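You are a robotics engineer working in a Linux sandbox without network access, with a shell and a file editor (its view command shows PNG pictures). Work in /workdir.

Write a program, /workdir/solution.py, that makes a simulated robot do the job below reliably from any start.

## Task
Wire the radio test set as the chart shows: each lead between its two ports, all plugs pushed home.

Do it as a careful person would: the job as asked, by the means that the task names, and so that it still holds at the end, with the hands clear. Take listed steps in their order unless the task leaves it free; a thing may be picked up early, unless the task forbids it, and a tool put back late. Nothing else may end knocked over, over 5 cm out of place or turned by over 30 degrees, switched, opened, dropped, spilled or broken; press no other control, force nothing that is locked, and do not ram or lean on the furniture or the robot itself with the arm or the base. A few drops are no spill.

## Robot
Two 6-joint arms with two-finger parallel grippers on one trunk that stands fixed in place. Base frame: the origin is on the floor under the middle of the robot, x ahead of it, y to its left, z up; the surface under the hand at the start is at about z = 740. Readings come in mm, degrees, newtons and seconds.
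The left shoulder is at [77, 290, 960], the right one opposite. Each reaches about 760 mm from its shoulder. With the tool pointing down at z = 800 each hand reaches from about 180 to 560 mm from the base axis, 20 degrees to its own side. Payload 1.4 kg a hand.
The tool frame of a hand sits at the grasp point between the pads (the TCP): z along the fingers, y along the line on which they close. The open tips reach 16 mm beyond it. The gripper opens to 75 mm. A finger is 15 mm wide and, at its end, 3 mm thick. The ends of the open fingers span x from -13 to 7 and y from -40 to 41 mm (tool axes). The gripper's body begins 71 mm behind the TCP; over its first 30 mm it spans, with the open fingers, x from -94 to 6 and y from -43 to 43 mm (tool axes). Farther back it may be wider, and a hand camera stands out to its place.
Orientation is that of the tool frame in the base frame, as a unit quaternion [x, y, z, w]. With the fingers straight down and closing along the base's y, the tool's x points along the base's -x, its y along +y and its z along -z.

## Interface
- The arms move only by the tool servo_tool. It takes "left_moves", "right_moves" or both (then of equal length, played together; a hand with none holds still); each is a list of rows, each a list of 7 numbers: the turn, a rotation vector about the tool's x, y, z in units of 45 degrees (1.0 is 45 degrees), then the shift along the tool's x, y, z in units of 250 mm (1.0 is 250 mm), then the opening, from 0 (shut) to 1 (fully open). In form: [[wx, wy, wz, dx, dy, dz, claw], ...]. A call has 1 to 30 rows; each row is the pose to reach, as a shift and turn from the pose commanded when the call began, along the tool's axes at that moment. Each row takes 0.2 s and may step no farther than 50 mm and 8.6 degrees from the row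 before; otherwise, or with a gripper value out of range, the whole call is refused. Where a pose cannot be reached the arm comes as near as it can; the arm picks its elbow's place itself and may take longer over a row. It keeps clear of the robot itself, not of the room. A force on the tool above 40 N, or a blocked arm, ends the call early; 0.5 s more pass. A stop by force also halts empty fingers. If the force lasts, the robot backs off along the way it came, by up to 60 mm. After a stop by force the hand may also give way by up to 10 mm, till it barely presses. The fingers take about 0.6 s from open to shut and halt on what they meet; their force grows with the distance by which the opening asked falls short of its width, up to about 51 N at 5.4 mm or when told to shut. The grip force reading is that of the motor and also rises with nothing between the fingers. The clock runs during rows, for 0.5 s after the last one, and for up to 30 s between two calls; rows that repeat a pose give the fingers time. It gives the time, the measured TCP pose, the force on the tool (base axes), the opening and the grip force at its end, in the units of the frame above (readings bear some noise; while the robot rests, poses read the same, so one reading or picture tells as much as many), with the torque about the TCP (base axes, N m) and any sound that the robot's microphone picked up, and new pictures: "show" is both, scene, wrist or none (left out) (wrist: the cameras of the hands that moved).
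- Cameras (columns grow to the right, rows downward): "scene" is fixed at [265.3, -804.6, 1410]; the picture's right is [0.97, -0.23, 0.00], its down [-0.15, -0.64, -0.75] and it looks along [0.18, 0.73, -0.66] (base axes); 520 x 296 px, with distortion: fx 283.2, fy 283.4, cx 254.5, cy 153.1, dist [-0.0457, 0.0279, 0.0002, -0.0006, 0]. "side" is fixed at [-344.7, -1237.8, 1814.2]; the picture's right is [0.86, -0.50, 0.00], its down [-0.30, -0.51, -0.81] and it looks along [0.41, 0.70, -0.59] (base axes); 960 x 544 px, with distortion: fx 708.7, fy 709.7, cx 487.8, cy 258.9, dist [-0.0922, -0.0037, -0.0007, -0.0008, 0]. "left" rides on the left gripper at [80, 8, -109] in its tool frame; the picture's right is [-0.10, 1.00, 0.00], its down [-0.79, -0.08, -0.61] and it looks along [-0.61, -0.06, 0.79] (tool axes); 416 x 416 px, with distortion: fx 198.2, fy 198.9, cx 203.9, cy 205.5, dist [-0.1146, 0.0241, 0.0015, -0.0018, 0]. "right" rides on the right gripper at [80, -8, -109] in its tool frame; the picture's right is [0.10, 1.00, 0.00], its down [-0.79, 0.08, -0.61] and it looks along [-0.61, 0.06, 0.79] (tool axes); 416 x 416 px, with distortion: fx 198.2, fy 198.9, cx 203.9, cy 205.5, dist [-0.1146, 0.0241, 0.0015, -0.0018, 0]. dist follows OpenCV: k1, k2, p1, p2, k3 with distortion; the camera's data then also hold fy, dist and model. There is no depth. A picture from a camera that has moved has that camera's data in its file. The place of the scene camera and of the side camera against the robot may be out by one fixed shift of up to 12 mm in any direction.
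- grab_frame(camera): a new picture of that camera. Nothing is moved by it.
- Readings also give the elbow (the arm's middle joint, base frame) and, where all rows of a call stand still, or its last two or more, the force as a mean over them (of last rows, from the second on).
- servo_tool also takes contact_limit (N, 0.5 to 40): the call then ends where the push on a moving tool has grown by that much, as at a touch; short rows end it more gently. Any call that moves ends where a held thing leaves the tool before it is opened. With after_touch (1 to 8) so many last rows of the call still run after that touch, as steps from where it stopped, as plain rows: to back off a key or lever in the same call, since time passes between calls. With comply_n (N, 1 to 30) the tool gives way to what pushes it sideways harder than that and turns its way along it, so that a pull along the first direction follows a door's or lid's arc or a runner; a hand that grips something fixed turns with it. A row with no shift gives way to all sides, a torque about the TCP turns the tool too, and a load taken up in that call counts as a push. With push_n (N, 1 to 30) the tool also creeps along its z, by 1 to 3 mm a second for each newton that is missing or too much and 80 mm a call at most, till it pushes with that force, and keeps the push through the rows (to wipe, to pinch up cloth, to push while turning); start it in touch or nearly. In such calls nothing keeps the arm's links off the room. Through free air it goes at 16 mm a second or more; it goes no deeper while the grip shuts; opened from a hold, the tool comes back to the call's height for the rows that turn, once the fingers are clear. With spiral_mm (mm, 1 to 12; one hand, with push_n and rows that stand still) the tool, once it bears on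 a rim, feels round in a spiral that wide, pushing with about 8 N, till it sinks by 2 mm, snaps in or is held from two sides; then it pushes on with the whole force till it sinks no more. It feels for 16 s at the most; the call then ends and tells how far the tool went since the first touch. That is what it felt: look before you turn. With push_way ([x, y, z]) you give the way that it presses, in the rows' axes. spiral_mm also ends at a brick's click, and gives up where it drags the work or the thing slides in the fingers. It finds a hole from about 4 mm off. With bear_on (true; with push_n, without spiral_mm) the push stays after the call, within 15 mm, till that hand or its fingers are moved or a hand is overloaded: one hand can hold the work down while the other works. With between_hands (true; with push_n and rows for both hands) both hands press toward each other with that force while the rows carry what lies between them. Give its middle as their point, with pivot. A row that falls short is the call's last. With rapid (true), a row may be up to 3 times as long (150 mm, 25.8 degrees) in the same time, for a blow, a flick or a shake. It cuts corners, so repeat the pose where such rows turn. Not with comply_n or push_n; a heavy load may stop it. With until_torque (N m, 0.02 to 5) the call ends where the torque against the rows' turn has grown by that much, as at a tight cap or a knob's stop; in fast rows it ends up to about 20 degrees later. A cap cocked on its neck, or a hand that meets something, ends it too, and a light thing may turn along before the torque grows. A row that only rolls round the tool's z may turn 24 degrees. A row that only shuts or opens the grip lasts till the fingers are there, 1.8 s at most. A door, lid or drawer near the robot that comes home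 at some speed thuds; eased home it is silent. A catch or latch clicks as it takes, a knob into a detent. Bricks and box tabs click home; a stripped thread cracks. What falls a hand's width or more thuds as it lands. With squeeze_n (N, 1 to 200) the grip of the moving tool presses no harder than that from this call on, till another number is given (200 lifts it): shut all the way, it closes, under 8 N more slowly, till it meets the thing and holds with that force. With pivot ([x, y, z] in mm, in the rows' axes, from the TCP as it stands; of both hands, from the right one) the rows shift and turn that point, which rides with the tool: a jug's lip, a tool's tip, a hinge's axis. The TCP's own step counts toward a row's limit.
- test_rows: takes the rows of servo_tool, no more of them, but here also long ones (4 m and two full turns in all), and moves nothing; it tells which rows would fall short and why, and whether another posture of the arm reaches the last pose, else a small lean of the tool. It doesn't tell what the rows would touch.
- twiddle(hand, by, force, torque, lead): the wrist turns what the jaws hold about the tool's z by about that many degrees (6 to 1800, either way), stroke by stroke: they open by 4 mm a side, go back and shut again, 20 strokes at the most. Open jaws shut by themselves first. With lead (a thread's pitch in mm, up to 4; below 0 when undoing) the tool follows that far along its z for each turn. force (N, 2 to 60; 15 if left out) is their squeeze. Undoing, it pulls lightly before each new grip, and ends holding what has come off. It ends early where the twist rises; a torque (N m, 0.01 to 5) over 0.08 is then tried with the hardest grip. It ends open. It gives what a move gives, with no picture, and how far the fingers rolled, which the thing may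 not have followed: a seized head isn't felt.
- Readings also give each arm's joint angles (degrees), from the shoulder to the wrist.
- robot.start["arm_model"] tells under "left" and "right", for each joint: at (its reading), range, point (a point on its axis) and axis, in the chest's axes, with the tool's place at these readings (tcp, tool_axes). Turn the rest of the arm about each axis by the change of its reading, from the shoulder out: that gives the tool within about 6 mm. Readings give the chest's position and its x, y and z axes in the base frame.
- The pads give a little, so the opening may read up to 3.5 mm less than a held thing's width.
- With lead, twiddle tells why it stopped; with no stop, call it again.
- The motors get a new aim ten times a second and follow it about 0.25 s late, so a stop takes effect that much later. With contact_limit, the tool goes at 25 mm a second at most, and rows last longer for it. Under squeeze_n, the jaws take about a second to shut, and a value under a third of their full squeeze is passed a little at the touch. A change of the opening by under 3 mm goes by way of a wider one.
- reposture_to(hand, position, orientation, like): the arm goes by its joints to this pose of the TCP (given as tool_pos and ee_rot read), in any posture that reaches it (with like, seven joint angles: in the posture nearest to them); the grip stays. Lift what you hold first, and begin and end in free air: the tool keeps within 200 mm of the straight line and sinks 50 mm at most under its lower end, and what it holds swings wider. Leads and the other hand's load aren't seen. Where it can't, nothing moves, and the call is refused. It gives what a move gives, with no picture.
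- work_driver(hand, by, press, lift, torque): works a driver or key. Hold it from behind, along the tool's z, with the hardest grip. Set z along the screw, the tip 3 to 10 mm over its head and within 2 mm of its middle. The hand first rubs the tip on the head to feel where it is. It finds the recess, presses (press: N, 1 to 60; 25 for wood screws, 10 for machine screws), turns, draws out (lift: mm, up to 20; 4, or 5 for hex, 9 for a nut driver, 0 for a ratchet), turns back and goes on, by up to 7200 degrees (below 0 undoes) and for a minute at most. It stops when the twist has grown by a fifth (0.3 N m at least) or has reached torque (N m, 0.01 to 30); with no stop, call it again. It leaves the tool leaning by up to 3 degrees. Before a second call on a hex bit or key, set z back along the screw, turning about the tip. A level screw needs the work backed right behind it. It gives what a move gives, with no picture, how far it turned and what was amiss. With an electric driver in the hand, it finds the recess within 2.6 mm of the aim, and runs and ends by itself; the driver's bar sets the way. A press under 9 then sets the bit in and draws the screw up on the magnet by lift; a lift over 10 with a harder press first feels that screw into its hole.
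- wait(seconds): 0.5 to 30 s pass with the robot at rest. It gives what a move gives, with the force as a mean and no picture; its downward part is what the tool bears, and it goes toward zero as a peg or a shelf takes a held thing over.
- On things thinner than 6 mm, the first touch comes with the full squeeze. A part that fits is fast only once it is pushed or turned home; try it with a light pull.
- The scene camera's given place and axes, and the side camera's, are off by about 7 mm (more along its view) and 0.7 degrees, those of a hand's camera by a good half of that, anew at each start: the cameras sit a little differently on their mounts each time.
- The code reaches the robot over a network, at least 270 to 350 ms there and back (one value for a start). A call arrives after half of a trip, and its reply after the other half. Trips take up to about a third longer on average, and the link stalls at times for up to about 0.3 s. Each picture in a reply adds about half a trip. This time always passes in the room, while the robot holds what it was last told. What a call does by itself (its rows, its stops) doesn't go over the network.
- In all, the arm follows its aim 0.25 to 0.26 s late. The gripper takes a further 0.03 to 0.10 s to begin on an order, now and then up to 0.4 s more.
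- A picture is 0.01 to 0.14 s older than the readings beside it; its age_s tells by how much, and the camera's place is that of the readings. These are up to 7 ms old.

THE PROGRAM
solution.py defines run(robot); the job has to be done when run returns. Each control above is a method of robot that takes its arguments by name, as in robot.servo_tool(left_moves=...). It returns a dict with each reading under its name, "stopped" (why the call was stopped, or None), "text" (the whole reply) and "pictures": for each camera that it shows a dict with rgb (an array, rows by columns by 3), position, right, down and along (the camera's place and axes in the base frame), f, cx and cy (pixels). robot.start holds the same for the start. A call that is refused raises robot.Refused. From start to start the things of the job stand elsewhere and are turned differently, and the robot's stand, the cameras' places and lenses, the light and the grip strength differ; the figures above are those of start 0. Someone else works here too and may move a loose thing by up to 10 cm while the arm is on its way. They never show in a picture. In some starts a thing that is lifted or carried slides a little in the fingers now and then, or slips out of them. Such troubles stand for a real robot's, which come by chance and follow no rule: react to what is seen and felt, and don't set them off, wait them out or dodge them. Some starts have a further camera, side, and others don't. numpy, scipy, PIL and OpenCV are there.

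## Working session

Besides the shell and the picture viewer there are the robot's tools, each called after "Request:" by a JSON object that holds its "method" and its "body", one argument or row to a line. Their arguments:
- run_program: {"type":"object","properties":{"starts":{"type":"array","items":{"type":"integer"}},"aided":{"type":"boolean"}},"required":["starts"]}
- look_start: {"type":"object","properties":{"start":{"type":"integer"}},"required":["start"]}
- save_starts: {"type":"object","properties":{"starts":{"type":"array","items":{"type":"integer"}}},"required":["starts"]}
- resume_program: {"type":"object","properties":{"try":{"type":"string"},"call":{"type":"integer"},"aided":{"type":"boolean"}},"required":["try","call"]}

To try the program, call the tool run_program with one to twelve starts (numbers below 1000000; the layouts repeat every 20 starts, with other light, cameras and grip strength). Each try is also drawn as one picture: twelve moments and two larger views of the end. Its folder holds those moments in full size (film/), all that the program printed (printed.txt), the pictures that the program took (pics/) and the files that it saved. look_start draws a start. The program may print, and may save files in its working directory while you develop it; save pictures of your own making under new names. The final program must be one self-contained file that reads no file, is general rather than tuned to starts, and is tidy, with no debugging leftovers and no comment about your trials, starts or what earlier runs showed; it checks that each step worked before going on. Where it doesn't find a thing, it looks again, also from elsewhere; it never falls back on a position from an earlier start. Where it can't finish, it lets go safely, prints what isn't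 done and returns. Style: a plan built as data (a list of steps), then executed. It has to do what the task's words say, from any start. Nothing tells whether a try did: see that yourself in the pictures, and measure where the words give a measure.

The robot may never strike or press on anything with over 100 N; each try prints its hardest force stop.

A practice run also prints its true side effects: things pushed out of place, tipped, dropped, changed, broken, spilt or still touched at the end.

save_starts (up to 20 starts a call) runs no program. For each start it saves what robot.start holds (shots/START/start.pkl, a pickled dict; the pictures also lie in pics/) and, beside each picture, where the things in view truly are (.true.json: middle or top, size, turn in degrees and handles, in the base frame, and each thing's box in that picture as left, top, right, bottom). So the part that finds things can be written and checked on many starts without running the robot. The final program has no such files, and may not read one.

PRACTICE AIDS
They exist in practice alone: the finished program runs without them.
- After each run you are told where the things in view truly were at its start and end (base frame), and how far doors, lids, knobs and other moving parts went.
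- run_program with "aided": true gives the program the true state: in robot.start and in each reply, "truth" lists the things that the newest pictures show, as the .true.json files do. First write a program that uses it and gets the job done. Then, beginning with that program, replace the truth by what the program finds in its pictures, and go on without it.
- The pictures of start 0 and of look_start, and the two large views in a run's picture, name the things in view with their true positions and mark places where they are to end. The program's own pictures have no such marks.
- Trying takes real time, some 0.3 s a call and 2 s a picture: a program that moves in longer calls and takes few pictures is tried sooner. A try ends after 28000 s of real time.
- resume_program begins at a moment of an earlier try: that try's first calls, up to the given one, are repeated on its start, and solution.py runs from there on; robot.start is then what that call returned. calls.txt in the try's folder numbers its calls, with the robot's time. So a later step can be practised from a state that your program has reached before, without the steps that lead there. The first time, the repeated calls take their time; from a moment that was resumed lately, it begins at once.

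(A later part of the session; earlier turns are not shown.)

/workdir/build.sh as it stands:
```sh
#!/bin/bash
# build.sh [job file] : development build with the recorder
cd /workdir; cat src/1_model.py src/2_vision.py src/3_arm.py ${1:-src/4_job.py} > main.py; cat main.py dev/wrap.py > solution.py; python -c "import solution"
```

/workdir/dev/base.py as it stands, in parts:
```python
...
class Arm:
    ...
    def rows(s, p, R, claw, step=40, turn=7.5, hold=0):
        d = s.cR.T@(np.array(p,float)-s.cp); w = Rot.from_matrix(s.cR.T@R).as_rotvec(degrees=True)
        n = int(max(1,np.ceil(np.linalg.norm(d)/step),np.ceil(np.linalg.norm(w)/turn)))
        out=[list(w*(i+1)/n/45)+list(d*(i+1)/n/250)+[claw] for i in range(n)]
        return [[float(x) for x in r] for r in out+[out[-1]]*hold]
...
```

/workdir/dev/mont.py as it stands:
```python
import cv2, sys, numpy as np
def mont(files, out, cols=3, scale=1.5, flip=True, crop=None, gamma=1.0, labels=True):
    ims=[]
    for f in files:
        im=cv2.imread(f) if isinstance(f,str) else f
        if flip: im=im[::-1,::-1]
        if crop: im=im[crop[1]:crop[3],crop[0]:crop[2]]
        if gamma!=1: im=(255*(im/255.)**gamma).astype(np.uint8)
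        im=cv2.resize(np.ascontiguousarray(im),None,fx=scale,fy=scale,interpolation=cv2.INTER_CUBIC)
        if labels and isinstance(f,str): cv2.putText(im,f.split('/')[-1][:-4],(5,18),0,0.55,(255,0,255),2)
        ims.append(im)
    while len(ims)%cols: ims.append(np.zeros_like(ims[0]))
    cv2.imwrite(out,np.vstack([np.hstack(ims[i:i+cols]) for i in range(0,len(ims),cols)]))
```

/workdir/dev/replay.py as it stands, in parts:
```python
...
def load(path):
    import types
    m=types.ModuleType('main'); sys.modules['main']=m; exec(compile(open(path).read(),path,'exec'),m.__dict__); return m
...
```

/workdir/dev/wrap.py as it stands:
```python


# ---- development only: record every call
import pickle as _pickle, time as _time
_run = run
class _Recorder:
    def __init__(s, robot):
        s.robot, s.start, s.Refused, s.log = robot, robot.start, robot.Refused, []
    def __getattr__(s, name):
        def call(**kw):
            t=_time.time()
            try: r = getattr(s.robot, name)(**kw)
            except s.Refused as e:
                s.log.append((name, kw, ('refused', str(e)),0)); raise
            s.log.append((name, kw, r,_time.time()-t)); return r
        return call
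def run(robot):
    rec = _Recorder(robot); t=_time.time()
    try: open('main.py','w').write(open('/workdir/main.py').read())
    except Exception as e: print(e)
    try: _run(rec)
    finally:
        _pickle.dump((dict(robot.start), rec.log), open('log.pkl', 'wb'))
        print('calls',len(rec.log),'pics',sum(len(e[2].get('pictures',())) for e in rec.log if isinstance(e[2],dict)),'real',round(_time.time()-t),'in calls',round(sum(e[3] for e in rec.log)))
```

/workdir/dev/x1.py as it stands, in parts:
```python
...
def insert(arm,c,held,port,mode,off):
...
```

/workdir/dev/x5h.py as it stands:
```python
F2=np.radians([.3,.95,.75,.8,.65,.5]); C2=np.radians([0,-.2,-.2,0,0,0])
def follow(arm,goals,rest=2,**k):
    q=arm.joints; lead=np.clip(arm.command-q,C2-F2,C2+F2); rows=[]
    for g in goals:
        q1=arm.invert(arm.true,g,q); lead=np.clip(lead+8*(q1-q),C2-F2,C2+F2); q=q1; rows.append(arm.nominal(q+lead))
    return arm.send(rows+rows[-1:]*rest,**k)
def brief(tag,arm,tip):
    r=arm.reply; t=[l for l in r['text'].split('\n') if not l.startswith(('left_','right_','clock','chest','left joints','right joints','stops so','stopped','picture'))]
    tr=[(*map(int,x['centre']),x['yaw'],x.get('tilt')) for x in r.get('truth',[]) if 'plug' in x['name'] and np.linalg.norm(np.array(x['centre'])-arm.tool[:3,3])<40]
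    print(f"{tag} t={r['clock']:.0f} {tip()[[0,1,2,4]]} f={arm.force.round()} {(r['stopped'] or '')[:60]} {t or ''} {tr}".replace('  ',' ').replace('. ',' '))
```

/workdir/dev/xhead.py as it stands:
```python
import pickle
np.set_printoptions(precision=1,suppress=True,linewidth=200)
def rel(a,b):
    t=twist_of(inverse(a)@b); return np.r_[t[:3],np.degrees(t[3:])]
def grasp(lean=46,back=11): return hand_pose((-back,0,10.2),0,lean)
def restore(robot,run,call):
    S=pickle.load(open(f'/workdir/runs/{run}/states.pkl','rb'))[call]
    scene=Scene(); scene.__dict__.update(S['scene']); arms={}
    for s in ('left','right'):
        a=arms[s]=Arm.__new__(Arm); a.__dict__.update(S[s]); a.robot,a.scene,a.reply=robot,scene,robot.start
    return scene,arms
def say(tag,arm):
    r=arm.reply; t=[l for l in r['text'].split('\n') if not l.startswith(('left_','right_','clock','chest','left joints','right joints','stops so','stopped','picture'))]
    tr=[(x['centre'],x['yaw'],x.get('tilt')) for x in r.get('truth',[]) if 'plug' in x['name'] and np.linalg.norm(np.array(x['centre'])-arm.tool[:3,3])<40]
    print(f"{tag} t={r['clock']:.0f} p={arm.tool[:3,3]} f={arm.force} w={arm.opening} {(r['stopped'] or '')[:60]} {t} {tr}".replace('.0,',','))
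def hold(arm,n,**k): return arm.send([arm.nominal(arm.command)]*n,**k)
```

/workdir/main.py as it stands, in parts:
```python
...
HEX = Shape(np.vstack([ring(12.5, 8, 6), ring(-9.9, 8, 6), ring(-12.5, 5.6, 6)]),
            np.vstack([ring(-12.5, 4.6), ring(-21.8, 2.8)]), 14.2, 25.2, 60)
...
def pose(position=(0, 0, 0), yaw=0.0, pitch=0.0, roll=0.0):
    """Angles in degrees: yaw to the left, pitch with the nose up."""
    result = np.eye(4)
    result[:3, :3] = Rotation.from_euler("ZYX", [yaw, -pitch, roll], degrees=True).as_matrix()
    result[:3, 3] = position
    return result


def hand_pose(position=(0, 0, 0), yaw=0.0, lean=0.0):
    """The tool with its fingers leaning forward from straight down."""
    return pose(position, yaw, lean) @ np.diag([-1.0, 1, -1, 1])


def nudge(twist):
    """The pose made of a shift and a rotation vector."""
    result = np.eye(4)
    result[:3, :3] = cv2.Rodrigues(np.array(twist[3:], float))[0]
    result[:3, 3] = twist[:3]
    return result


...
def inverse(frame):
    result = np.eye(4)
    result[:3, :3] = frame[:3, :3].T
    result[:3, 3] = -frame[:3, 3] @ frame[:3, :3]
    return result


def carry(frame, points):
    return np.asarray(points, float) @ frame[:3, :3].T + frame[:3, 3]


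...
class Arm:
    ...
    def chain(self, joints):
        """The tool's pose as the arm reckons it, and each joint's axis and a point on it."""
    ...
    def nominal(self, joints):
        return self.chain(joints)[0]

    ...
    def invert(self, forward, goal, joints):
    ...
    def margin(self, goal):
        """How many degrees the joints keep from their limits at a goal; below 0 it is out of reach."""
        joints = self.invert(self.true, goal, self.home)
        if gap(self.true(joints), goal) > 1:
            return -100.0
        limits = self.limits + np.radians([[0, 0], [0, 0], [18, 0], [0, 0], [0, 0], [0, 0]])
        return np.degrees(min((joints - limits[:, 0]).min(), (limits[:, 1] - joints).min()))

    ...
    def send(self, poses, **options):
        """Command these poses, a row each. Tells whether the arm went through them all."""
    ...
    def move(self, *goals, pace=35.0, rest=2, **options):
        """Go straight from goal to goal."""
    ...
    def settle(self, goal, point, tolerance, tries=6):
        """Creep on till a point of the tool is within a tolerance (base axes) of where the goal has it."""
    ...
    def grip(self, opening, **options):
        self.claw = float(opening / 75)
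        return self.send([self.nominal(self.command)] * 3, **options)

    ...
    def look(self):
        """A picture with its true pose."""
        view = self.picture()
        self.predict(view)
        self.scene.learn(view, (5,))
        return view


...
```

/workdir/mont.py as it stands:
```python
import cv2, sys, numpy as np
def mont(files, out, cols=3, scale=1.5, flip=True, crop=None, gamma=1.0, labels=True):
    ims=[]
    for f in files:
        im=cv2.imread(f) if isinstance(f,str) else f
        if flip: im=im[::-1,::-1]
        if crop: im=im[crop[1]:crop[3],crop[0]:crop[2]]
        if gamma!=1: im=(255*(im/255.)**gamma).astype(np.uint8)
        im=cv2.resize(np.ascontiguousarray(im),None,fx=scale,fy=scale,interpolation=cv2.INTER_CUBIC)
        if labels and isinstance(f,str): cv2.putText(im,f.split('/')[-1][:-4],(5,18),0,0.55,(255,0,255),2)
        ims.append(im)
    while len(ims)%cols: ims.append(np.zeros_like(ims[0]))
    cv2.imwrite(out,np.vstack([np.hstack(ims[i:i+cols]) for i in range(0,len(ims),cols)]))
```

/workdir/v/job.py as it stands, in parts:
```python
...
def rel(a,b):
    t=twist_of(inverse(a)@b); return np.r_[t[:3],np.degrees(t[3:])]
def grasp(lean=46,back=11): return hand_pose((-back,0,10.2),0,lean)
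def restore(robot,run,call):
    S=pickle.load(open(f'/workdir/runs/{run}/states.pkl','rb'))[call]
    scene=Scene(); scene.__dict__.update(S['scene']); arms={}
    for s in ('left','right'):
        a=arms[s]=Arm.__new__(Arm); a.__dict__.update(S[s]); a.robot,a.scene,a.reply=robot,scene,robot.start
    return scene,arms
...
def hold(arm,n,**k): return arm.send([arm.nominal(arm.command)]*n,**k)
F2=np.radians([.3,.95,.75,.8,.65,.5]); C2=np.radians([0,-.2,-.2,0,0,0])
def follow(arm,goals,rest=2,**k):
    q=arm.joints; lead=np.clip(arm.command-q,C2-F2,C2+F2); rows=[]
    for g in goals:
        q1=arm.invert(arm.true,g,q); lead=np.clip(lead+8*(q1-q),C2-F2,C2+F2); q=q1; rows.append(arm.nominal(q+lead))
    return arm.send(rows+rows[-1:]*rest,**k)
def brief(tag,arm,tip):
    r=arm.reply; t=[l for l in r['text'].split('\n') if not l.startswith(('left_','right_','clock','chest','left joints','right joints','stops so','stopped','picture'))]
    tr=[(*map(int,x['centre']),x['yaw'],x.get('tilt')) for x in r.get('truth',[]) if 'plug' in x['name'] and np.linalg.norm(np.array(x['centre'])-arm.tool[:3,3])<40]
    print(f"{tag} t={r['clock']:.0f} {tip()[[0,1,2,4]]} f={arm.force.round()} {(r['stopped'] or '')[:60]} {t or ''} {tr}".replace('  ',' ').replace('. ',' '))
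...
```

Request:
{"method": "resume_program", "body": {
  "try": "005_start0",
  "call": 46,
  "aided": true
}}

```text
start 0: the program ran to its end; ended at 195 s after 44 calls; force stops 0; side effects: rf yellow lead a is still touched; picture: runs/009_start0/film.png
truly, at the start (base frame, mm): yellow lead middle [325.0, 143.0, 743.0]; yellow plug middle [438.0, 184.0, 747.0], turned -91.0 degrees; yellow plug middle [436.0, 98.0, 747.0], turned -91.0 degrees; red lead middle [289.0, 27.0, 743.0]; red plug middle [402.0, 60.0, 747.0], turned -96.0 degrees; red plug middle [394.0, -26.0, 747.0], turned -96.0 degrees; blue lead middle [265.0, 261.0, 743.0]; blue plug middle [381.0, 282.0, 747.0], turned -101.0 degrees; blue plug middle [364.0, 197.0, 747.0], turned -101.0 degrees; orange lead middle [299.0, -471.0, 743.0]; orange plug middle [369.0, -376.0, 747.0], turned -58.0 degrees; orange plug middle [415.0, -450.0, 747.0], turned -58.0 degrees; white lead middle [312.0, -217.0, 743.0]; white plug middle [417.0, -164.0, 747.0], turned -85.0 degrees; white plug middle [425.0, -250.0, 747.0], turned -85.0 degrees; black lead middle [374.0, -224.0, 744.0]
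truly, at the end (base frame, mm): yellow lead middle [339.0, 251.0, 749.0]; yellow plug middle [437.0, 343.0, 763.0], turned -90.0 degrees; yellow plug middle [432.0, 108.0, 747.0], turned -138.0 degrees; red lead middle [289.0, 27.0, 743.0]; red plug middle [402.0, 60.0, 747.0], turned -96.0 degrees; red plug middle [394.0, -26.0, 747.0], turned -96.0 degrees; blue lead middle [265.0, 261.0, 743.0]; blue plug middle [381.0, 282.0, 747.0], turned -101.0 degrees; blue plug middle [364.0, 198.0, 747.0], turned -101.0 degrees; orange lead middle [299.0, -471.0, 743.0]; orange plug middle [369.0, -376.0, 747.0], turned -58.0 degrees; orange plug middle [415.0, -450.0, 747.0], turned -58.0 degrees; white lead middle [312.0, -217.0, 743.0]; white plug middle [417.0, -164.0, 747.0], turned -85.0 degrees; white plug middle [425.0, -250.0, 747.0], turned -85.0 degrees; black lead middle [374.0, -224.0, 744.0]
at 0 t=106 [-2.6 0.1 3.5 -3 ] f=[-2 0 2.]  [(453, 345, 773, -90.0, 93)]
 probe t=110 [ 4.3 -0.3 -0.6 -1.3] f=[-6 0 4.]  [(459, 345, 770, -90.0, 91)]
at 1 t=119 [-4.4 1  1.5 -2.6] f=[-1 0 -2.]  [(450, 346, 771, -90.0, 92)]
 probe t=123 [ 5.6 0.1 -0.1 -1.7] f=[-6 0 3.]  [(460, 345, 770, -90.0, 91)]
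at -1 t=128 [-2.4 -0.6 4.2 -3 ] f=[-2 -0 1.]  [(453, 345, 774, -90.0, 92)]
 probe t=132 [ 4.4 0.2 0.3 -1.7] f=[-6 0 4.]  [(459, 345, 770, -90.0, 90)]
at 2 t=137 [-1.9 1.9 4.3 -3.1] f=[-1 -1 2.]  [(453, 346, 773, -91.0, 91)]
 probe t=141 [ 0.2 2.3 -6.7 -0.3] f=[-5 0 2.]  [(455, 347, 764, -90.0, 89)]
at -2 t=146 [-1.7 -2.1 4 -2.9] f=[-2 0 1.]  [(453, 343, 773, -90.0, 91)]
 probe t=150 [ 6 -0.4 0.6 -1.6] f=[-6 0 3.]  [(461, 345, 770, -90.0, 90)]
at 0 t=158 [-3.6 -0.6 3 -2.8] f=[ 1 0 -1.]  [(452, 345, 772, -90.0, 91)]
 probe t=162 [ 6.3 -0.2 0.8 -1.9] f=[-6 -0 4.]  [(461, 345, 770, -90.0, 89)]
in t=165 [7.3 0 0 0.1] f=[-9 -0 8.]  [(462, 345, 771, -90.0, 87)]
open t=167 [10.8 0.9 0.5 -0 ] f=[-3 0 2.]  [(462, 345, 771, -90.0, 88)]
regrasp t=173 [11.5 0.9 -0.6 0.1] f=[-0 0 -1.]  [(462, 345, 771, -90.0, 88)]
14.4
d 15 t=176 [11.5 0 -0.9 0.3] f=[-4 -0 3.]  [(462, 345, 771, -91.0, 88)]
d 18 t=177 [11.8 0.1 -1.2 0.4] f=[-9 0 6.]  [(462, 345, 771, -91.0, 88)]
d 21 t=178 [12.9 0 -1.3 0.6] f=[-11  0  8.]  [(463, 345, 771, -91.0, 88)]
d 24 t=180 [15.7 -0.3 -1.3 0.7] f=[-11 -0  8.]  [(466, 345, 771, -91.0, 88)]
d 27 t=181 [17.2 -0.1 -1.5 0.8] f=[-14  0 10.] ['heard: snap'] [(467, 345, 771, -91.0, 88)]
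d 30 t=182 [17.5 -0.2 -1.8 0.9] f=[-17  1 14.]  [(467, 345, 771, -91.0, 88)]
d 33 t=184 [17.7 -0.4 -2.5 1.3] f=[-21  0 18.]  [(468, 345, 770, -90.0, 88)]
d 36 t=185 [17.9 -0.4 -3.2 1.7] f=[-22 -0 19.]  [(468, 345, 770, -90.0, 89)]
d 39 t=186 [17.9 -0.4 -4.2 2.2] f=[-26 -0 22.]  [(468, 345, 770, -90.0, 90)]
pull 16 t=189 [16.5 0 -2.7 0.9] f=[7 1 0.]  [(467, 345, 770, -90.0, 92)]
pull 10 t=190 [13.8 -0.2 -2.6 0.4] f=[ 9 1 -1.]  [(465, 345, 769, -90.0, 92)]
pull 5 t=191 [10.1 -0.2 -3 -0.1] f=[ 6 1 -1.]  [(461, 345, 769, -90.0, 93)]
pull 0 t=192 [ 0.7 -0.8 -6  0.5] f=[2 1 1.] ['heard: pop'] [(451, 344, 766, -90.0, 92)]
pull -5 t=194 [-6.6 -1.8 -8.6 1.1] f=[2 0 0.]  [(444, 343, 764, -90.0, 91)]
pull -10 t=195 [-13.6 -1.2 -10.7  1.8] f=[ 2 -0 0.]  [(437, 343, 762, -90.0, 91)]
calls 44 pics 1 real 166 in calls 165
```

```bash
cd /workdir; python - <<'E'
import pickle
st,log=pickle.load(open('runs/009_start0/log.pkl','rb'))
for n,k,r,t in log:
    if 'heard' in r['text']: print({k:v for k,v in r.items() if k not in ('text','truth','pictures') and not k.startswith(('left','right','chest'))})
E
cat >> dev/x5h.py <<'E'
STIFF=np.array([1.4,1.4,1.4,.175,.175,.175])*57.3e3
def press(arm,goals,forces,point,rest=2,**k):
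    q=arm.joints; lead=np.clip(arm.command-q,C2-F2,C2+F2); rows=[]
    for g,f in zip(goals,forces):
        q1=arm.invert(arm.true,g,q); lead=np.clip(lead+8*(q1-q),C2-F2,C2+F2); q=q1
        tool,axes,points=arm.chain(q); extra=np.cross(axes,carry(tool,point)-points)@f/STIFF
        rows.append(arm.nominal(q+lead+extra))
    return arm.send(rows+rows[-1:]*rest,**k)
E
cat > dev/x6.py <<'E'
def run(robot):
    scene,arms=restore(robot,'005_start0',73); arm=arms['left']
    port=scene.port(('analyser','TX')); sh=HEX
    held=inverse(grasp())@nudge([-1,0,0,0,0,0])
    def goal(d,y=0,z=0,up=0): return port@pose((d,y,z),0,up)@pose((-sh.tip,0,0))@inverse(held)
    def tip(): return rel(port,arm.tool@held@pose((sh.tip,0,0)))
    def ready(y,z,up):
        x0,y0,z0=tip()[:3]
        follow(arm,[goal(d,y0,z0,-tip()[4]) for d in np.linspace(x0,-10,5)]+[goal(-10,y,z,up)]*2+[goal(d,y,z,up) for d in (-8,-6,-4.5,-3.5)])
        arm.settle(goal(-3,y,z,up),carry(held,(sh.tip,0,0)),(1.2,.6,1.2),3); brief(f'at {y}',arm,tip)
    for k,y in enumerate((0,1,-1,2,-2,3,-3,0,0,0)):
        ready(y,4,2)
        follow(arm,[goal(d,y,4,2) for d in np.arange(-2,13,1.5)]); brief('  probe',arm,tip)
        inn=tip()[0]>2.5
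        if y==0 and inn and k>0: break
    if not inn: return
    for f in (4,8,12,16,20):
        press(arm,[goal(11)]*3,[port[:3,0]*x for x in (f-2.5,f-1,f)],carry(held,(0,0,0))); brief(f'f {f}',arm,tip)
        if 'snap' in arm.reply['text'] or arm.reply['stopped']: break
    press(arm,[goal(11)]*3,[port[:3,0]*x for x in (f*.6,f*.3,0)],carry(held,(0,0,0))); brief(f'relax',arm,tip)
    arm.grip(26); brief('open',arm,tip); hold(arm,1,show='wrist')
E
cat dev/xhead.py dev/x5h.py dev/x6.py > v/job.py; ./build.sh v/job.py
```

```text
{'stopped': None, 'clock': 181.0, 'heard': 'snap'}
{'stopped': None, 'clock': 192.5, 'heard': 'pop'}
```

Request:
{"method": "resume_program", "body": {
  "try": "005_start0",
  "call": 73,
  "aided": true
}}

```text
start 0: the program ran to its end; ended at 246 s after 35 calls; force stops 0; side effects: rf red lead a is still touched; picture: runs/010_start0/film.png
truly, at the start (base frame, mm): yellow lead middle [325.0, 143.0, 743.0]; yellow plug middle [438.0, 184.0, 747.0], turned -91.0 degrees; yellow plug middle [436.0, 98.0, 747.0], turned -91.0 degrees; red lead middle [289.0, 27.0, 743.0]; red plug middle [402.0, 60.0, 747.0], turned -96.0 degrees; red plug middle [394.0, -26.0, 747.0], turned -96.0 degrees; blue lead middle [265.0, 261.0, 743.0]; blue plug middle [381.0, 282.0, 747.0], turned -101.0 degrees; blue plug middle [364.0, 197.0, 747.0], turned -101.0 degrees; orange lead middle [299.0, -471.0, 743.0]; orange plug middle [369.0, -376.0, 747.0], turned -58.0 degrees; orange plug middle [415.0, -450.0, 747.0], turned -58.0 degrees; white lead middle [312.0, -217.0, 743.0]; white plug middle [417.0, -164.0, 747.0], turned -85.0 degrees; white plug middle [425.0, -250.0, 747.0], turned -85.0 degrees; black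 lead middle [374.0, -224.0, 744.0]
truly, at the end (base frame, mm): yellow lead middle [344.0, 238.0, 746.0]; yellow plug middle [454.0, 333.0, 747.0], turned -71.0 degrees; yellow plug middle [432.0, 107.0, 747.0], turned -133.0 degrees; red lead middle [336.0, 199.0, 752.0]; red plug middle [458.0, 290.0, 769.0], turned -91.0 degrees; red plug middle [374.0, 30.0, 747.0], turned -157.0 degrees; blue lead middle [265.0, 261.0, 743.0]; blue plug middle [381.0, 282.0, 747.0], turned -101.0 degrees; blue plug middle [364.0, 198.0, 747.0], turned -101.0 degrees; orange lead middle [299.0, -471.0, 743.0]; orange plug middle [369.0, -376.0, 747.0], turned -58.0 degrees; orange plug middle [415.0, -450.0, 747.0], turned -58.0 degrees; white lead middle [312.0, -217.0, 743.0]; white plug middle [417.0, -164.0, 747.0], turned -85.0 degrees; white plug middle [425.0, -250.0, 747.0], turned -85.0 degrees; black lead middle [374.0, -224.0, 744.0]
at 0 t=162 [-2.2 1  3.9 -1.8] f=[-2 0 1.]  [(455, 291, 774, -91.0, 92)]
 probe t=165 [ 2.3 0.6 -1.2 -0.1] f=[-8 0 6.]  [(459, 290, 770, -91.0, 91)]
at 1 t=173 [-4.4 1.1 2.3 -1.8] f=[-2 0 1.]  [(453, 291, 773, -91.0, 92)]
 probe t=176 [ 2.1 0.5 -1.2 -0.3] f=[-8 0 6.]  [(459, 290, 769, -91.0, 91)]
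at -1 t=183 [-3.7 -0.5 3.2 -1.9] f=[ 2 0 -1.]  [(453, 290, 773, -90.0, 93)]
 probe t=186 [ 2.1 -0.6 -1.3 -0.2] f=[-8 0 6.]  [(459, 290, 770, -90.0, 91)]
at 2 t=191 [-3.4 2.4 3.3 -1.9] f=[-2 1 1.]  [(453, 292, 774, -91.0, 93)]
 probe t=195 [-0.3 3.4 -6.2 0.8] f=[-5 -0 2.]  [(456, 293, 765, -90.0, 90)]
at -2 t=201 [-3.4 -1.9 3.2 -1.9] f=[ 1 1 -1.]  [(453, 288, 773, -90.0, 93)]
 probe t=205 [-0.2 -2.4 -6.1 0.8] f=[-5 -0 2.]  [(456, 287, 765, -91.0, 90)]
at 3 t=210 [-3.4 3.1 3.9 -1.8] f=[-2 -1 1.]  [(454, 293, 774, -91.0, 93)]
 probe t=213 [-0.2 3.7 -5.6 0.5] f=[-5 -0 2.]  [(456, 293, 765, -90.0, 91)]
at -3 t=220 [-2.5 -3.4 4.3 -2 ] f=[ 2 -0 -1.]  [(455, 286, 774, -91.0, 93)]
 probe t=223 [-0.3 -3.2 -4.9 0.5] f=[-5 -0 1.]  [(456, 286, 766, -91.0, 91)]
at 0 t=228 [-4.2 -0.2 2.9 -1.8] f=[-2 -0 1.]  [(453, 289, 773, -91.0, 93)]
 probe t=232 [ 2.1 0.4 -1.3 -0.2] f=[-7 -0 5.]  [(458, 290, 769, -91.0, 92)]
at 0 t=235 [-2.8 0.6 4.2 -2.1] f=[-2 0 1.]  [(454, 290, 775, -90.0, 94)]
 probe t=238 [ 2.3 0.4 -1.8 -0.2] f=[-8 -0 6.]  [(459, 290, 769, -91.0, 92)]
at 0 t=242 [-3.2 0.5 4.5 -1.9] f=[-2 -0 1.]  [(454, 291, 775, -90.0, 94)]
 probe t=245 [ 1.9 0.6 -1.9 -0.3] f=[-7 -0 4.]  [(458, 290, 769, -91.0, 93)]
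calls 35 pics 0 real 162 in calls 161
```

```bash
cd /workdir; cat > dev/x7.py <<'E'
def run(robot):
    scene,arms=restore(robot,'005_start0',73); arm=arms['left']
    port=scene.port(('analyser','TX'))@pose((0,.2,0)); sh=HEX
    held=inverse(grasp())@nudge([-1,0,0,0,0,0])
    def goal(d,y=0,z=0,up=0): return port@pose((d,y,z),0,up)@pose((-sh.tip,0,0))@inverse(held)
    def tip(): return rel(port,arm.tool@held@pose((sh.tip,0,0)))
    def ready(y,z,up):
        x0,y0,z0=tip()[:3]
        follow(arm,[goal(d,y0,z0,-tip()[4]) for d in np.linspace(x0,-10,5)]+[goal(-10,y,z,up)]*2+[goal(d,y,z,up) for d in (-8,-6,-4.5,-3.5)])
        arm.settle(goal(-3,y,z,up),carry(held,(sh.tip,0,0)),(1.5,.7,1.5),2); brief(f'at {y} {up}',arm,tip)
    for k,(y,up,w) in enumerate(((2.2,10,0),(-2.2,10,0),(3,10,0),(2.5,2,2.5),(-2.5,2,2.5),(2.5,2,3.5),(-2.5,2,3.5),(0,2,2.5),(0,2,0))):
        ready(y,4,up)
        if w: follow(arm,[goal(d,y+w*np.sin(i*np.pi/3),4,up) for i,d in enumerate(np.r_[-2,-1,np.linspace(0,12,23)])])
        else: follow(arm,[goal(d,y,4,up) for d in np.arange(-2,13,1.5)])
        brief(f'  probe {w}',arm,tip)
        inn=tip()[2]>-3.3
    if not inn: return
    for f in (4,8,12,16,20,24):
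        press(arm,[goal(11)]*3,[port[:3,0]*x for x in (f-2.5,f-1,f)],carry(held,(0,0,0))); brief(f'f {f}',arm,tip)
        if 'snap' in arm.reply['text'] or arm.reply['stopped']: break
    press(arm,[goal(11)]*3,[port[:3,0]*x for x in (f*.6,f*.3,0)],carry(held,(0,0,0))); brief(f'relax',arm,tip)
    arm.grip(26); brief('open',arm,tip); hold(arm,1,show='wrist')
E
cat dev/xhead.py dev/x5h.py dev/x7.py > v/job.py; ./build.sh v/job.py
```

```text
(no output)
```

Request:
{"method": "resume_program", "body": {
  "try": "005_start0",
  "call": 73,
  "aided": true
}}

```text
start 0: the program crashed; ended at 253 s after 32 calls; force stops 0; side effects: rf red lead a is still touched; picture: runs/011_start0/film.png
truly, at the start (base frame, mm): yellow lead middle [325.0, 143.0, 743.0]; yellow plug middle [438.0, 184.0, 747.0], turned -91.0 degrees; yellow plug middle [436.0, 98.0, 747.0], turned -91.0 degrees; red lead middle [289.0, 27.0, 743.0]; red plug middle [402.0, 60.0, 747.0], turned -96.0 degrees; red plug middle [394.0, -26.0, 747.0], turned -96.0 degrees; blue lead middle [265.0, 261.0, 743.0]; blue plug middle [381.0, 282.0, 747.0], turned -101.0 degrees; blue plug middle [364.0, 197.0, 747.0], turned -101.0 degrees; orange lead middle [299.0, -471.0, 743.0]; orange plug middle [369.0, -376.0, 747.0], turned -58.0 degrees; orange plug middle [415.0, -450.0, 747.0], turned -58.0 degrees; white lead middle [312.0, -217.0, 743.0]; white plug middle [417.0, -164.0, 747.0], turned -85.0 degrees; white plug middle [425.0, -250.0, 747.0], turned -85.0 degrees; black lead middle [374.0, -224.0, 744.0]
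truly, at the end (base frame, mm): yellow lead middle [344.0, 238.0, 746.0]; yellow plug middle [454.0, 333.0, 747.0], turned -71.0 degrees; yellow plug middle [432.0, 107.0, 747.0], turned -133.0 degrees; red lead middle [340.0, 200.0, 752.0]; red plug middle [465.0, 290.0, 770.0], turned -91.0 degrees; red plug middle [374.0, 30.0, 747.0], turned -157.0 degrees; blue lead middle [265.0, 261.0, 743.0]; blue plug middle [381.0, 282.0, 747.0], turned -101.0 degrees; blue plug middle [364.0, 198.0, 747.0], turned -101.0 degrees; orange lead middle [299.0, -471.0, 743.0]; orange plug middle [369.0, -376.0, 747.0], turned -58.0 degrees; orange plug middle [415.0, -450.0, 747.0], turned -58.0 degrees; white lead middle [312.0, -217.0, 743.0]; white plug middle [417.0, -164.0, 747.0], turned -85.0 degrees; white plug middle [425.0, -250.0, 747.0], turned -85.0 degrees; black lead middle [374.0, -224.0, 744.0]
.0, 99)]
at 2.5 2 t=181 [-3.6 1.8 4.1 -1.9] f=[-2 -0 1.]  [(453, 292, 774, -91.0, 92)]
 probe 2.5 t=188 [-0.4 3.6 -5.9 0.7] f=[-4 -0 2.]  [(456, 293, 765, -91.0, 90)]
at -2.5 2 t=194 [-2.8 -3  3.6 -1.9] f=[0 0 1.]  [(454, 288, 774, -90.0, 92)]
 probe 2.5 t=200 [-0.3 -2.7 -5.6 0.7] f=[-5 -0 2.]  [(456, 288, 765, -91.0, 90)]
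at 2.5 2 t=206 [-1.9 2.9 5.2 -2.1] f=[-2 1 1.]  [(455, 293, 775, -91.0, 92)]
 probe 3.5 t=212 [-0.2 3.1 -5.5 0.8] f=[-4 -1 2.]  [(456, 293, 765, -91.0, 90)]
at -2.5 2 t=219 [-3.5 -2.3 2.4 -1.9] f=[0 0 1.]  [(453, 288, 773, -90.0, 92)]
 probe 3.5 t=225 [-0.3 -3 -5.9 0.8] f=[-4 -0 2.]  [(456, 286, 765, -91.0, 90)]
at 0 2 t=230 [-3.2 0.2 4 -1.9] f=[-2 -1 1.]  [(454, 290, 774, -91.0, 92)]
 probe 2.5 t=236 [ 2.3 0.5 -0.9 -0.3] f=[-8 0 6.]  [(459, 290, 770, -91.0, 90)]
at 0 2 t=243 [-3.3 0.5 3.1 -2 ] f=[-0 1 -1.]  [(453, 291, 773, -90.0, 92)]
 probe 0 t=246 [ 2.2 0.3 -0.9 -0.5] f=[-8 -0 6.]  [(459, 290, 770, -91.0, 91)]
f 4 t=248 [ 5.2 0.4 -0.5 0.8] f=[-13  0  7.]  [(461, 290, 770, -91.0, 90)]
f 8 t=250 [6.7 0.3 0.6 0.4] f=[-13 -0  4.]  [(461, 290, 770, -91.0, 90)]
f 12 t=252 [11.5 0.1 1.4 -0.5] f=[-16  1  1.] ['heard: snap'] [(465, 290, 770, -91.0, 90)]
calls 32 pics 0 real 174 in calls 172
Traceback (most recent call last):
  File "solution.py", line 905, in run
    try: _run(rec)
         ~~~~^^^^^
  File "solution.py", line 883, in run
    press(arm,[goal(11)]*3,[port[:3,0]*x for x in (f*.6,f*.3,0)],carry(held,(0,0,0))); brief(f'relax',arm,tip)
    ~~~~~^^^^^^^^^^^^^^^^^^^^^^^^^^^^^^^^^^^^^^^^^^^^^^^^^^^^^^^^^^^^^^^^^^^^^^^^^^^^
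  File "solution.py", line 862, in press
    return arm.send(rows+rows[-1:]*rest,**k)
           ~~~~~~~~^^^^^^^^^^^^^^^^^^^^^^^^^
  File "solution.py", line 753, in send
    self.reply = self.robot.servo_tool(**{f"{self.side}_moves": rows}, **options)
                 ~~~~~~~~~~~~~~~~~~~~~^^^^^^^^^^^^^^^^^^^^^^^^^^^^^^^^^^^^^^^^^^^
  File "solution.py", line 896, in call
    try: r = getattr(s.robot, name)(**kw)
             ~~~~~~~~~~~~~~~~~~~~~~^^^^^^
Refused: row 1 steps farther than a row can; nothing moved
```

```bash
cd /workdir; head -8 runs/011_start0/printed.txt | cut -c1-200; python - <<'E'
import pickle,numpy as np
np.set_printoptions(precision=3,suppress=True,linewidth=200)
st,log=pickle.load(open('runs/011_start0/log.pkl','rb'))
print(np.array(log[-1][1]['left_moves'])[:,:6]*[45,45,45,250,250,250])
for n,k,r,t in log[-4:-1]: print(r['left_mean force'],r['left_ft_torque'],r['left_tool_pos'],r['left_joint angles'])
E
```

```text
at 2.2 10 t=157 [ -2  1.9  4.7 -10.2] f=[-2 -0 1.]  [(455, 291, 773, -91.0, 100)]
 probe 0 t=160 [ 2.8 1.3 -1.3 -8.4] f=[-9 -0 7.]  [(459, 290, 767, -91.0, 99)]
at -2.2 10 t=167 [-4.8 -3.1 1.7 -9.4] f=[-1 1 0.]  [(452, 287, 770, -91.0, 100)]
 probe 0 t=171 [-0.1 -2.5 -7.6 -7.1] f=[-5 -0 3.]  [(456, 287, 761, -91.0, 97)]
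at 3 10 t=174 [ -2.2  2.7  5.1 -10.2] f=[-2 -0 1.]  [(455, 292, 773, -90.0, 101)]
 probe 0 t=178 [ 3  0.8 -1 -8.5] f=[-9 -0 6.]  [(459, 290, 767, -91.0, 99)]
at 2.5 2 t=181 [-3.6 1.8 4.1 -1.9] f=[-2 -0 1.]  [(453, 292, 774, -91.0, 92)]
 probe 2.5 t=188 [-0.4 3.6 -5.9 0.7] f=[-4 -0 2.]  [(456, 293, 765, -91.0, 90)]
[[ -0.159   9.32    0.374  44.964   0.258 -12.84 ]
 [ -0.204  15.488   0.69   75.526   0.996 -24.105]
 [ -0.249  21.656   1.007 104.771   1.866 -38.094]
 [ -0.249  21.656   1.007 104.771   1.866 -38.094]
 [ -0.249  21.656   1.007 104.771   1.866 -38.094]]
[-12.54, 0.08, 6.76] [0.01, -0.21, 0.0] [450.9, 290.6, 768.4] [2.4, 26.7, 0.0, 136.0, -23.2, 92.6, 0.5]
[-12.79, -0.14, 4.19] [0.03, -0.02, -0.01] [452.4, 290.4, 769.2] [2.4, 26.7, 0.0, 136.0, -23.5, 92.6, 0.7]
[-15.52, 0.62, 0.98] [0.0, 0.04, 0.04] [457.2, 289.4, 769.1] [2.6, 27.4, 0.0, 135.7, -24.9, 92.7, 0.6]
```

```bash
cd /workdir; cat > dev/x8.py <<'E'
def run(robot):
    scene,arms=restore(robot,'005_start0',11); arm=arms['left']
    arm.claw=30/75
    for lean in (46,56,66,76):
        top=hand_pose((410,420,830),0,lean); print(lean,arm.margin(top))
        arm.move(top,rest=3); v=arm.look(); print(v.agreeing)
        z0={46:770,56:790,66:810,76:825}[lean]
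        arm.move(hand_pose((410,420,z0),0,lean),pace=8)
        for z in np.arange(z0-4,z0-50,-4):
            arm.move(hand_pose((410,420,z),0,lean),pace=8,rest=1)
            t=arm.tool; print(f" z{z} {t[:3,3]} lean {np.degrees(np.arctan2(t[0,2],-t[2,2])):.1f} f{arm.force} tq{np.array(arm.reply['left_ft_torque'])[1]:.2f}")
            if arm.force[2]>7: break
        arm.move(top)
E
cat dev/xhead.py dev/x5h.py dev/x8.py > v/job.py; ./build.sh v/job.py
```

```text
(no output)
```

Request:
{"method": "resume_program", "body": {
  "try": "005_start0",
  "call": 11
}}

```text
start 0: the program ran to its end; ended at 100 s after 44 calls; force stops 0; side effects: none; picture: runs/012_start0/film.png
truly, at the start (base frame, mm): yellow lead middle [325.0, 143.0, 743.0]; yellow plug middle [438.0, 184.0, 747.0], turned -91.0 degrees; yellow plug middle [436.0, 98.0, 747.0], turned -91.0 degrees; red lead middle [289.0, 27.0, 743.0]; red plug middle [402.0, 60.0, 747.0], turned -96.0 degrees; red plug middle [394.0, -26.0, 747.0], turned -96.0 degrees; blue lead middle [265.0, 261.0, 743.0]; blue plug middle [381.0, 282.0, 747.0], turned -101.0 degrees; blue plug middle [364.0, 197.0, 747.0], turned -101.0 degrees; orange lead middle [299.0, -471.0, 743.0]; orange plug middle [369.0, -376.0, 747.0], turned -58.0 degrees; orange plug middle [415.0, -450.0, 747.0], turned -58.0 degrees; white lead middle [312.0, -217.0, 743.0]; white plug middle [417.0, -164.0, 747.0], turned -85.0 degrees; white plug middle [425.0, -250.0, 747.0], turned -85.0 degrees; black lead middle [374.0, -224.0, 744.0]
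truly, at the end (base frame, mm): yellow lead middle [325.0, 143.0, 743.0]; yellow plug middle [438.0, 184.0, 747.0], turned -91.0 degrees; yellow plug middle [436.0, 98.0, 747.0], turned -91.0 degrees; red lead middle [289.0, 27.0, 743.0]; red plug middle [402.0, 60.0, 747.0], turned -96.0 degrees; red plug middle [394.0, -26.0, 747.0], turned -96.0 degrees; blue lead middle [265.0, 261.0, 743.0]; blue plug middle [381.0, 282.0, 747.0], turned -101.0 degrees; blue plug middle [364.0, 197.0, 747.0], turned -101.0 degrees; orange lead middle [299.0, -471.0, 743.0]; orange plug middle [369.0, -376.0, 747.0], turned -58.0 degrees; orange plug middle [415.0, -450.0, 747.0], turned -58.0 degrees; white lead middle [312.0, -217.0, 743.0]; white plug middle [417.0, -164.0, 747.0], turned -85.0 degrees; white plug middle [425.0, -250.0, 747.0], turned -85.0 degrees; black lead middle [374.0, -224.0, 744.0]
46 36.6213418635713
6
 z766 [410.4 419.9 766.1] lean 45.8 f[-1.3  0.2  2. ] tq0.01
 z762 [407.  418.4 759.5] lean 45.6 f[ 0.8 -0.1  1.3] tq0.08
 z758 [408.4 419.7 757.3] lean 45.7 f[-2.2 -1.   1.1] tq0.06
 z754 [410.9 420.8 756.9] lean 46.3 f[-3.3 -1.3  5.9] tq0.05
 z750 [410.8 420.4 756.5] lean 46.6 f[-6.3 -0.9 11.9] tq0.00
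56 28.103515082742806
6
 z786 [408.7 419.2 784.4] lean 55.8 f[-0.9 -1.1  2.1] tq0.02
 z782 [409.  419.3 780.2] lean 55.8 f[-1.5 -0.3  2.2] tq0.05
 z778 [409.8 420.1 776.7] lean 56.0 f[-1.3  0.4  0.7] tq0.03
 z774 [408.1 419.2 771.1] lean 55.4 f[-0.1 -0.1  2.6] tq0.04
 z770 [408.5 419.4 768.7] lean 55.6 f[-1.1 -0.9  1.5] tq0.01
 z766 [407.5 418.9 763. ] lean 55.4 f[-0.4 -1.1  1.3] tq0.05
 z762 [409.2 419.7 760.8] lean 56.0 f[-0.5  0.   1.5] tq0.05
 z758 [409.6 419.8 756.4] lean 55.8 f[ 0.1 -1.   1.2] tq0.07
 z754 [410.4 420.2 755.3] lean 56.0 f[-1.7 -0.7  4.2] tq0.06
 z750 [411.2 420.8 755. ] lean 56.6 f[-4.6 -0.9  9.2] tq0.64
66 21.011789184539335
6
 z806 [405.7 417.8 802.2] lean 65.3 f[0.9 0.2 1.5] tq0.06
 z802 [411.2 420.9 801.9] lean 66.0 f[-1.2 -1.   2.5] tq0.03
 z798 [405.9 418.4 794.7] lean 65.3 f[ 0.4 -0.2  1.7] tq-0.01
 z794 [410.6 420.9 793.8] lean 65.9 f[-1.4 -1.6  2.2] tq0.05
 z790 [408.2 419.5 787.3] lean 65.5 f[ 0.  -0.4  1.8] tq0.04
 z786 [409.8 420.4 784.3] lean 65.7 f[-1.4  0.1  1.7] tq0.12
 z782 [410.2 420.6 782.1] lean 66.1 f[0.6 1.3 2.8] tq0.05
 z778 [410.  420.7 781. ] lean 66.0 f[-3.9 -0.7 16.3] tq2.44
76 9.30613752169712
6
 z821 [408.4 418.8 818.6] lean 75.8 f[0.1 0.  1.7] tq0.03
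 z817 [410.7 420.5 815.2] lean 75.7 f[-0.8  0.1  1.7] tq0.05
 z813 [409.2 419.5 810.5] lean 75.8 f[1.4 0.4 0.6] tq0.03
 z809 [410.6 420.6 806.8] lean 75.7 f[ 0.6 -0.1  1.8] tq0.07
 z805 [410.3 420.5 805.8] lean 75.7 f[ 1.5  0.5 10. ] tq1.30
calls 44 pics 4 real 60 in calls 59
```

```bash
cd /workdir; python -c "
from mont import mont
mont(['runs/005_start0/pics/%s.png'%n for n in ('020_right','022_right','025_right','028_right','030_right','004_left')],'v/a.png',3,1.5,True,None,0.8)"; ls runs/003_start0/pics/*.png | wc -l
```

```text
51
```

View /workdir/v/a.png

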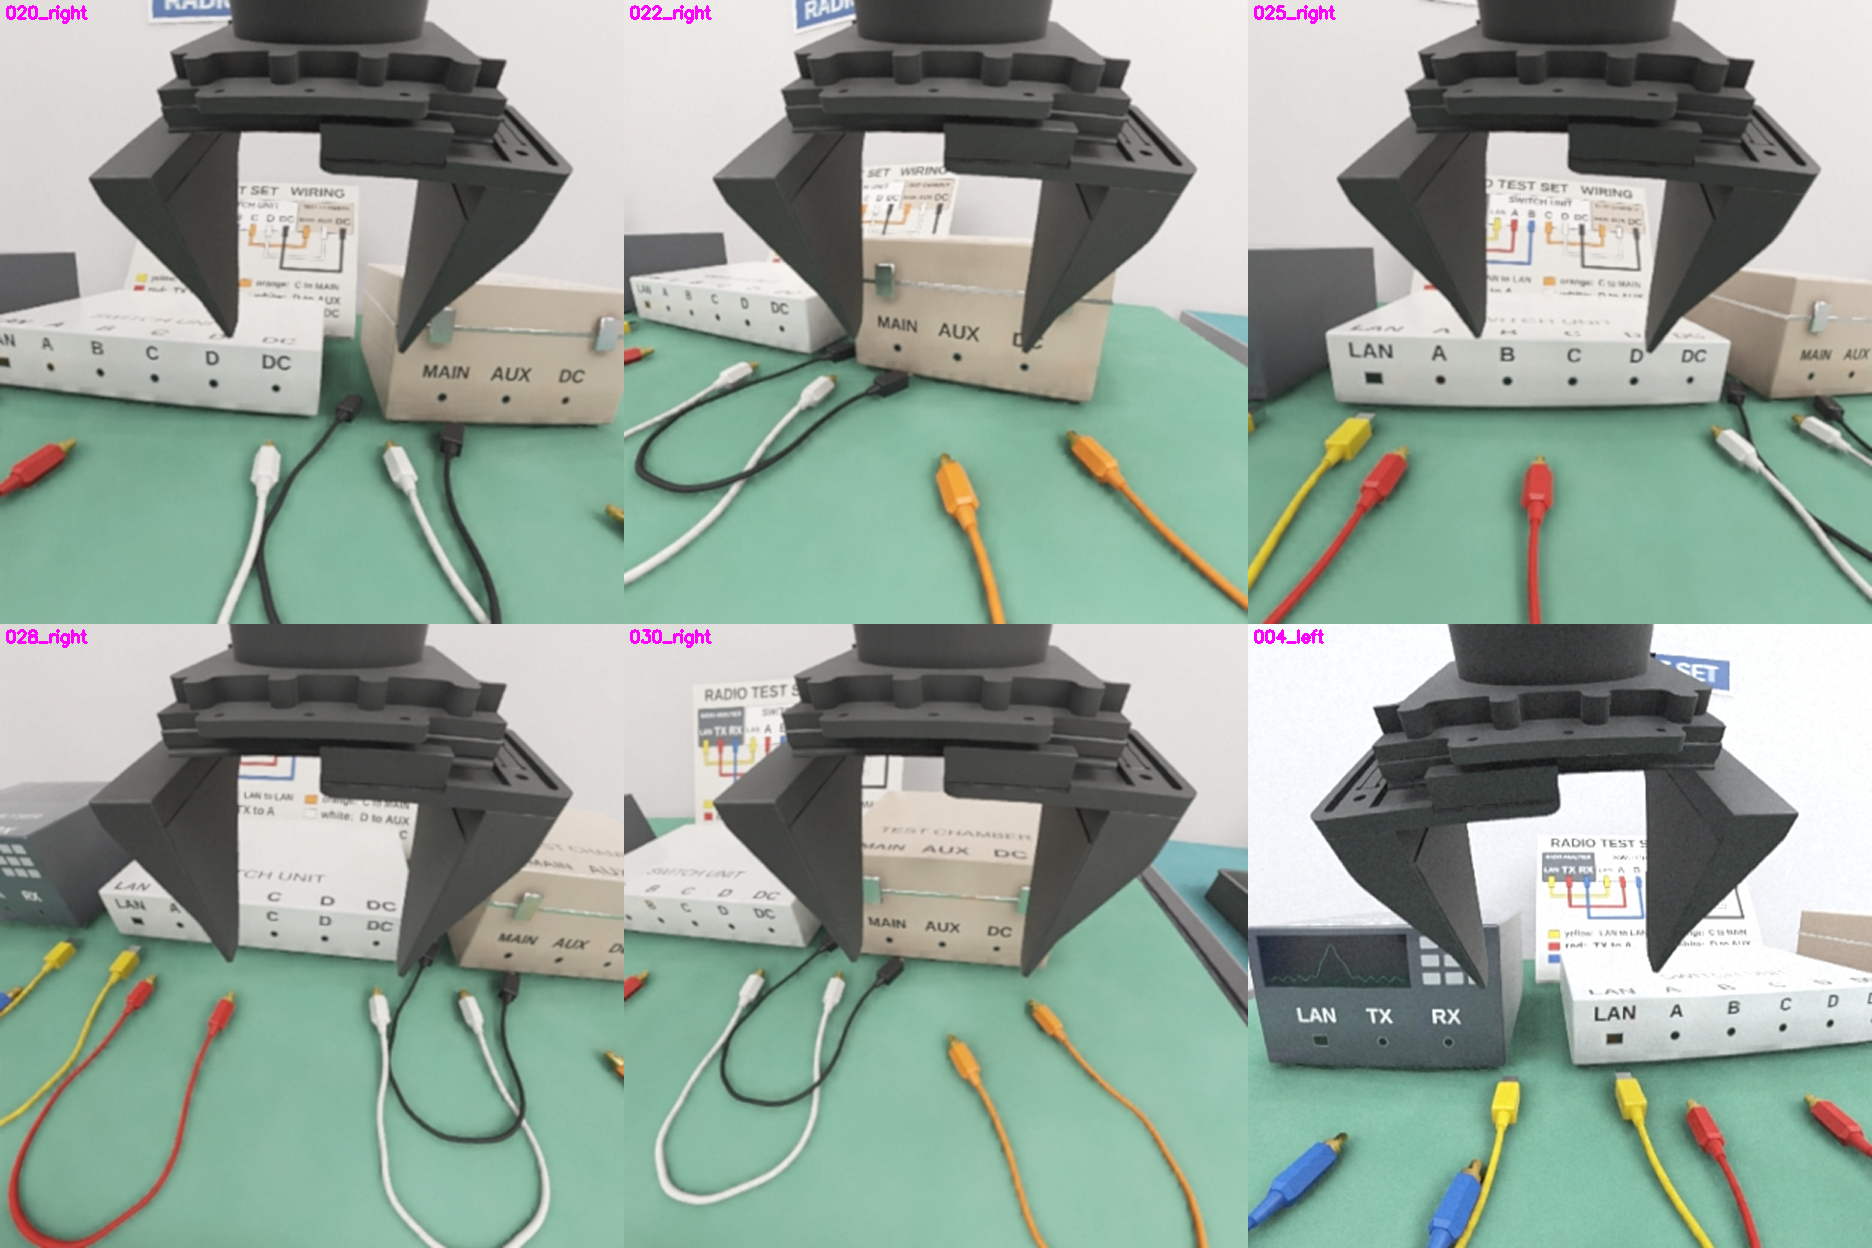

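```bash
cd /workdir; ./build.sh /dev/null 2>/dev/null; cat > dev/lay.py <<'E'
import sys; sys.path.insert(0,'/workdir')
import pickle,cv2,numpy as np
import main as m
ims=[]
for s in range(20):
    st=pickle.load(open(f'/workdir/shots/{s}/start.pkl','rb'))
    im=st['pictures']['right']['rgb'][::-1,::-1,::-1]
    im=cv2.resize((255*(im[170:416,40:416]/255.)**.8).astype(np.uint8),None,fx=1.25,fy=1.25,interpolation=cv2.INTER_CUBIC)
    cv2.putText(im,str(s),(5,20),0,.7,(255,0,255),2); ims.append(im)
cv2.imwrite('/workdir/v/a.png',np.vstack([np.hstack(ims[i:i+4]) for i in range(0,20,4)]))
E
python dev/lay.py
```

```text
(no output)
```

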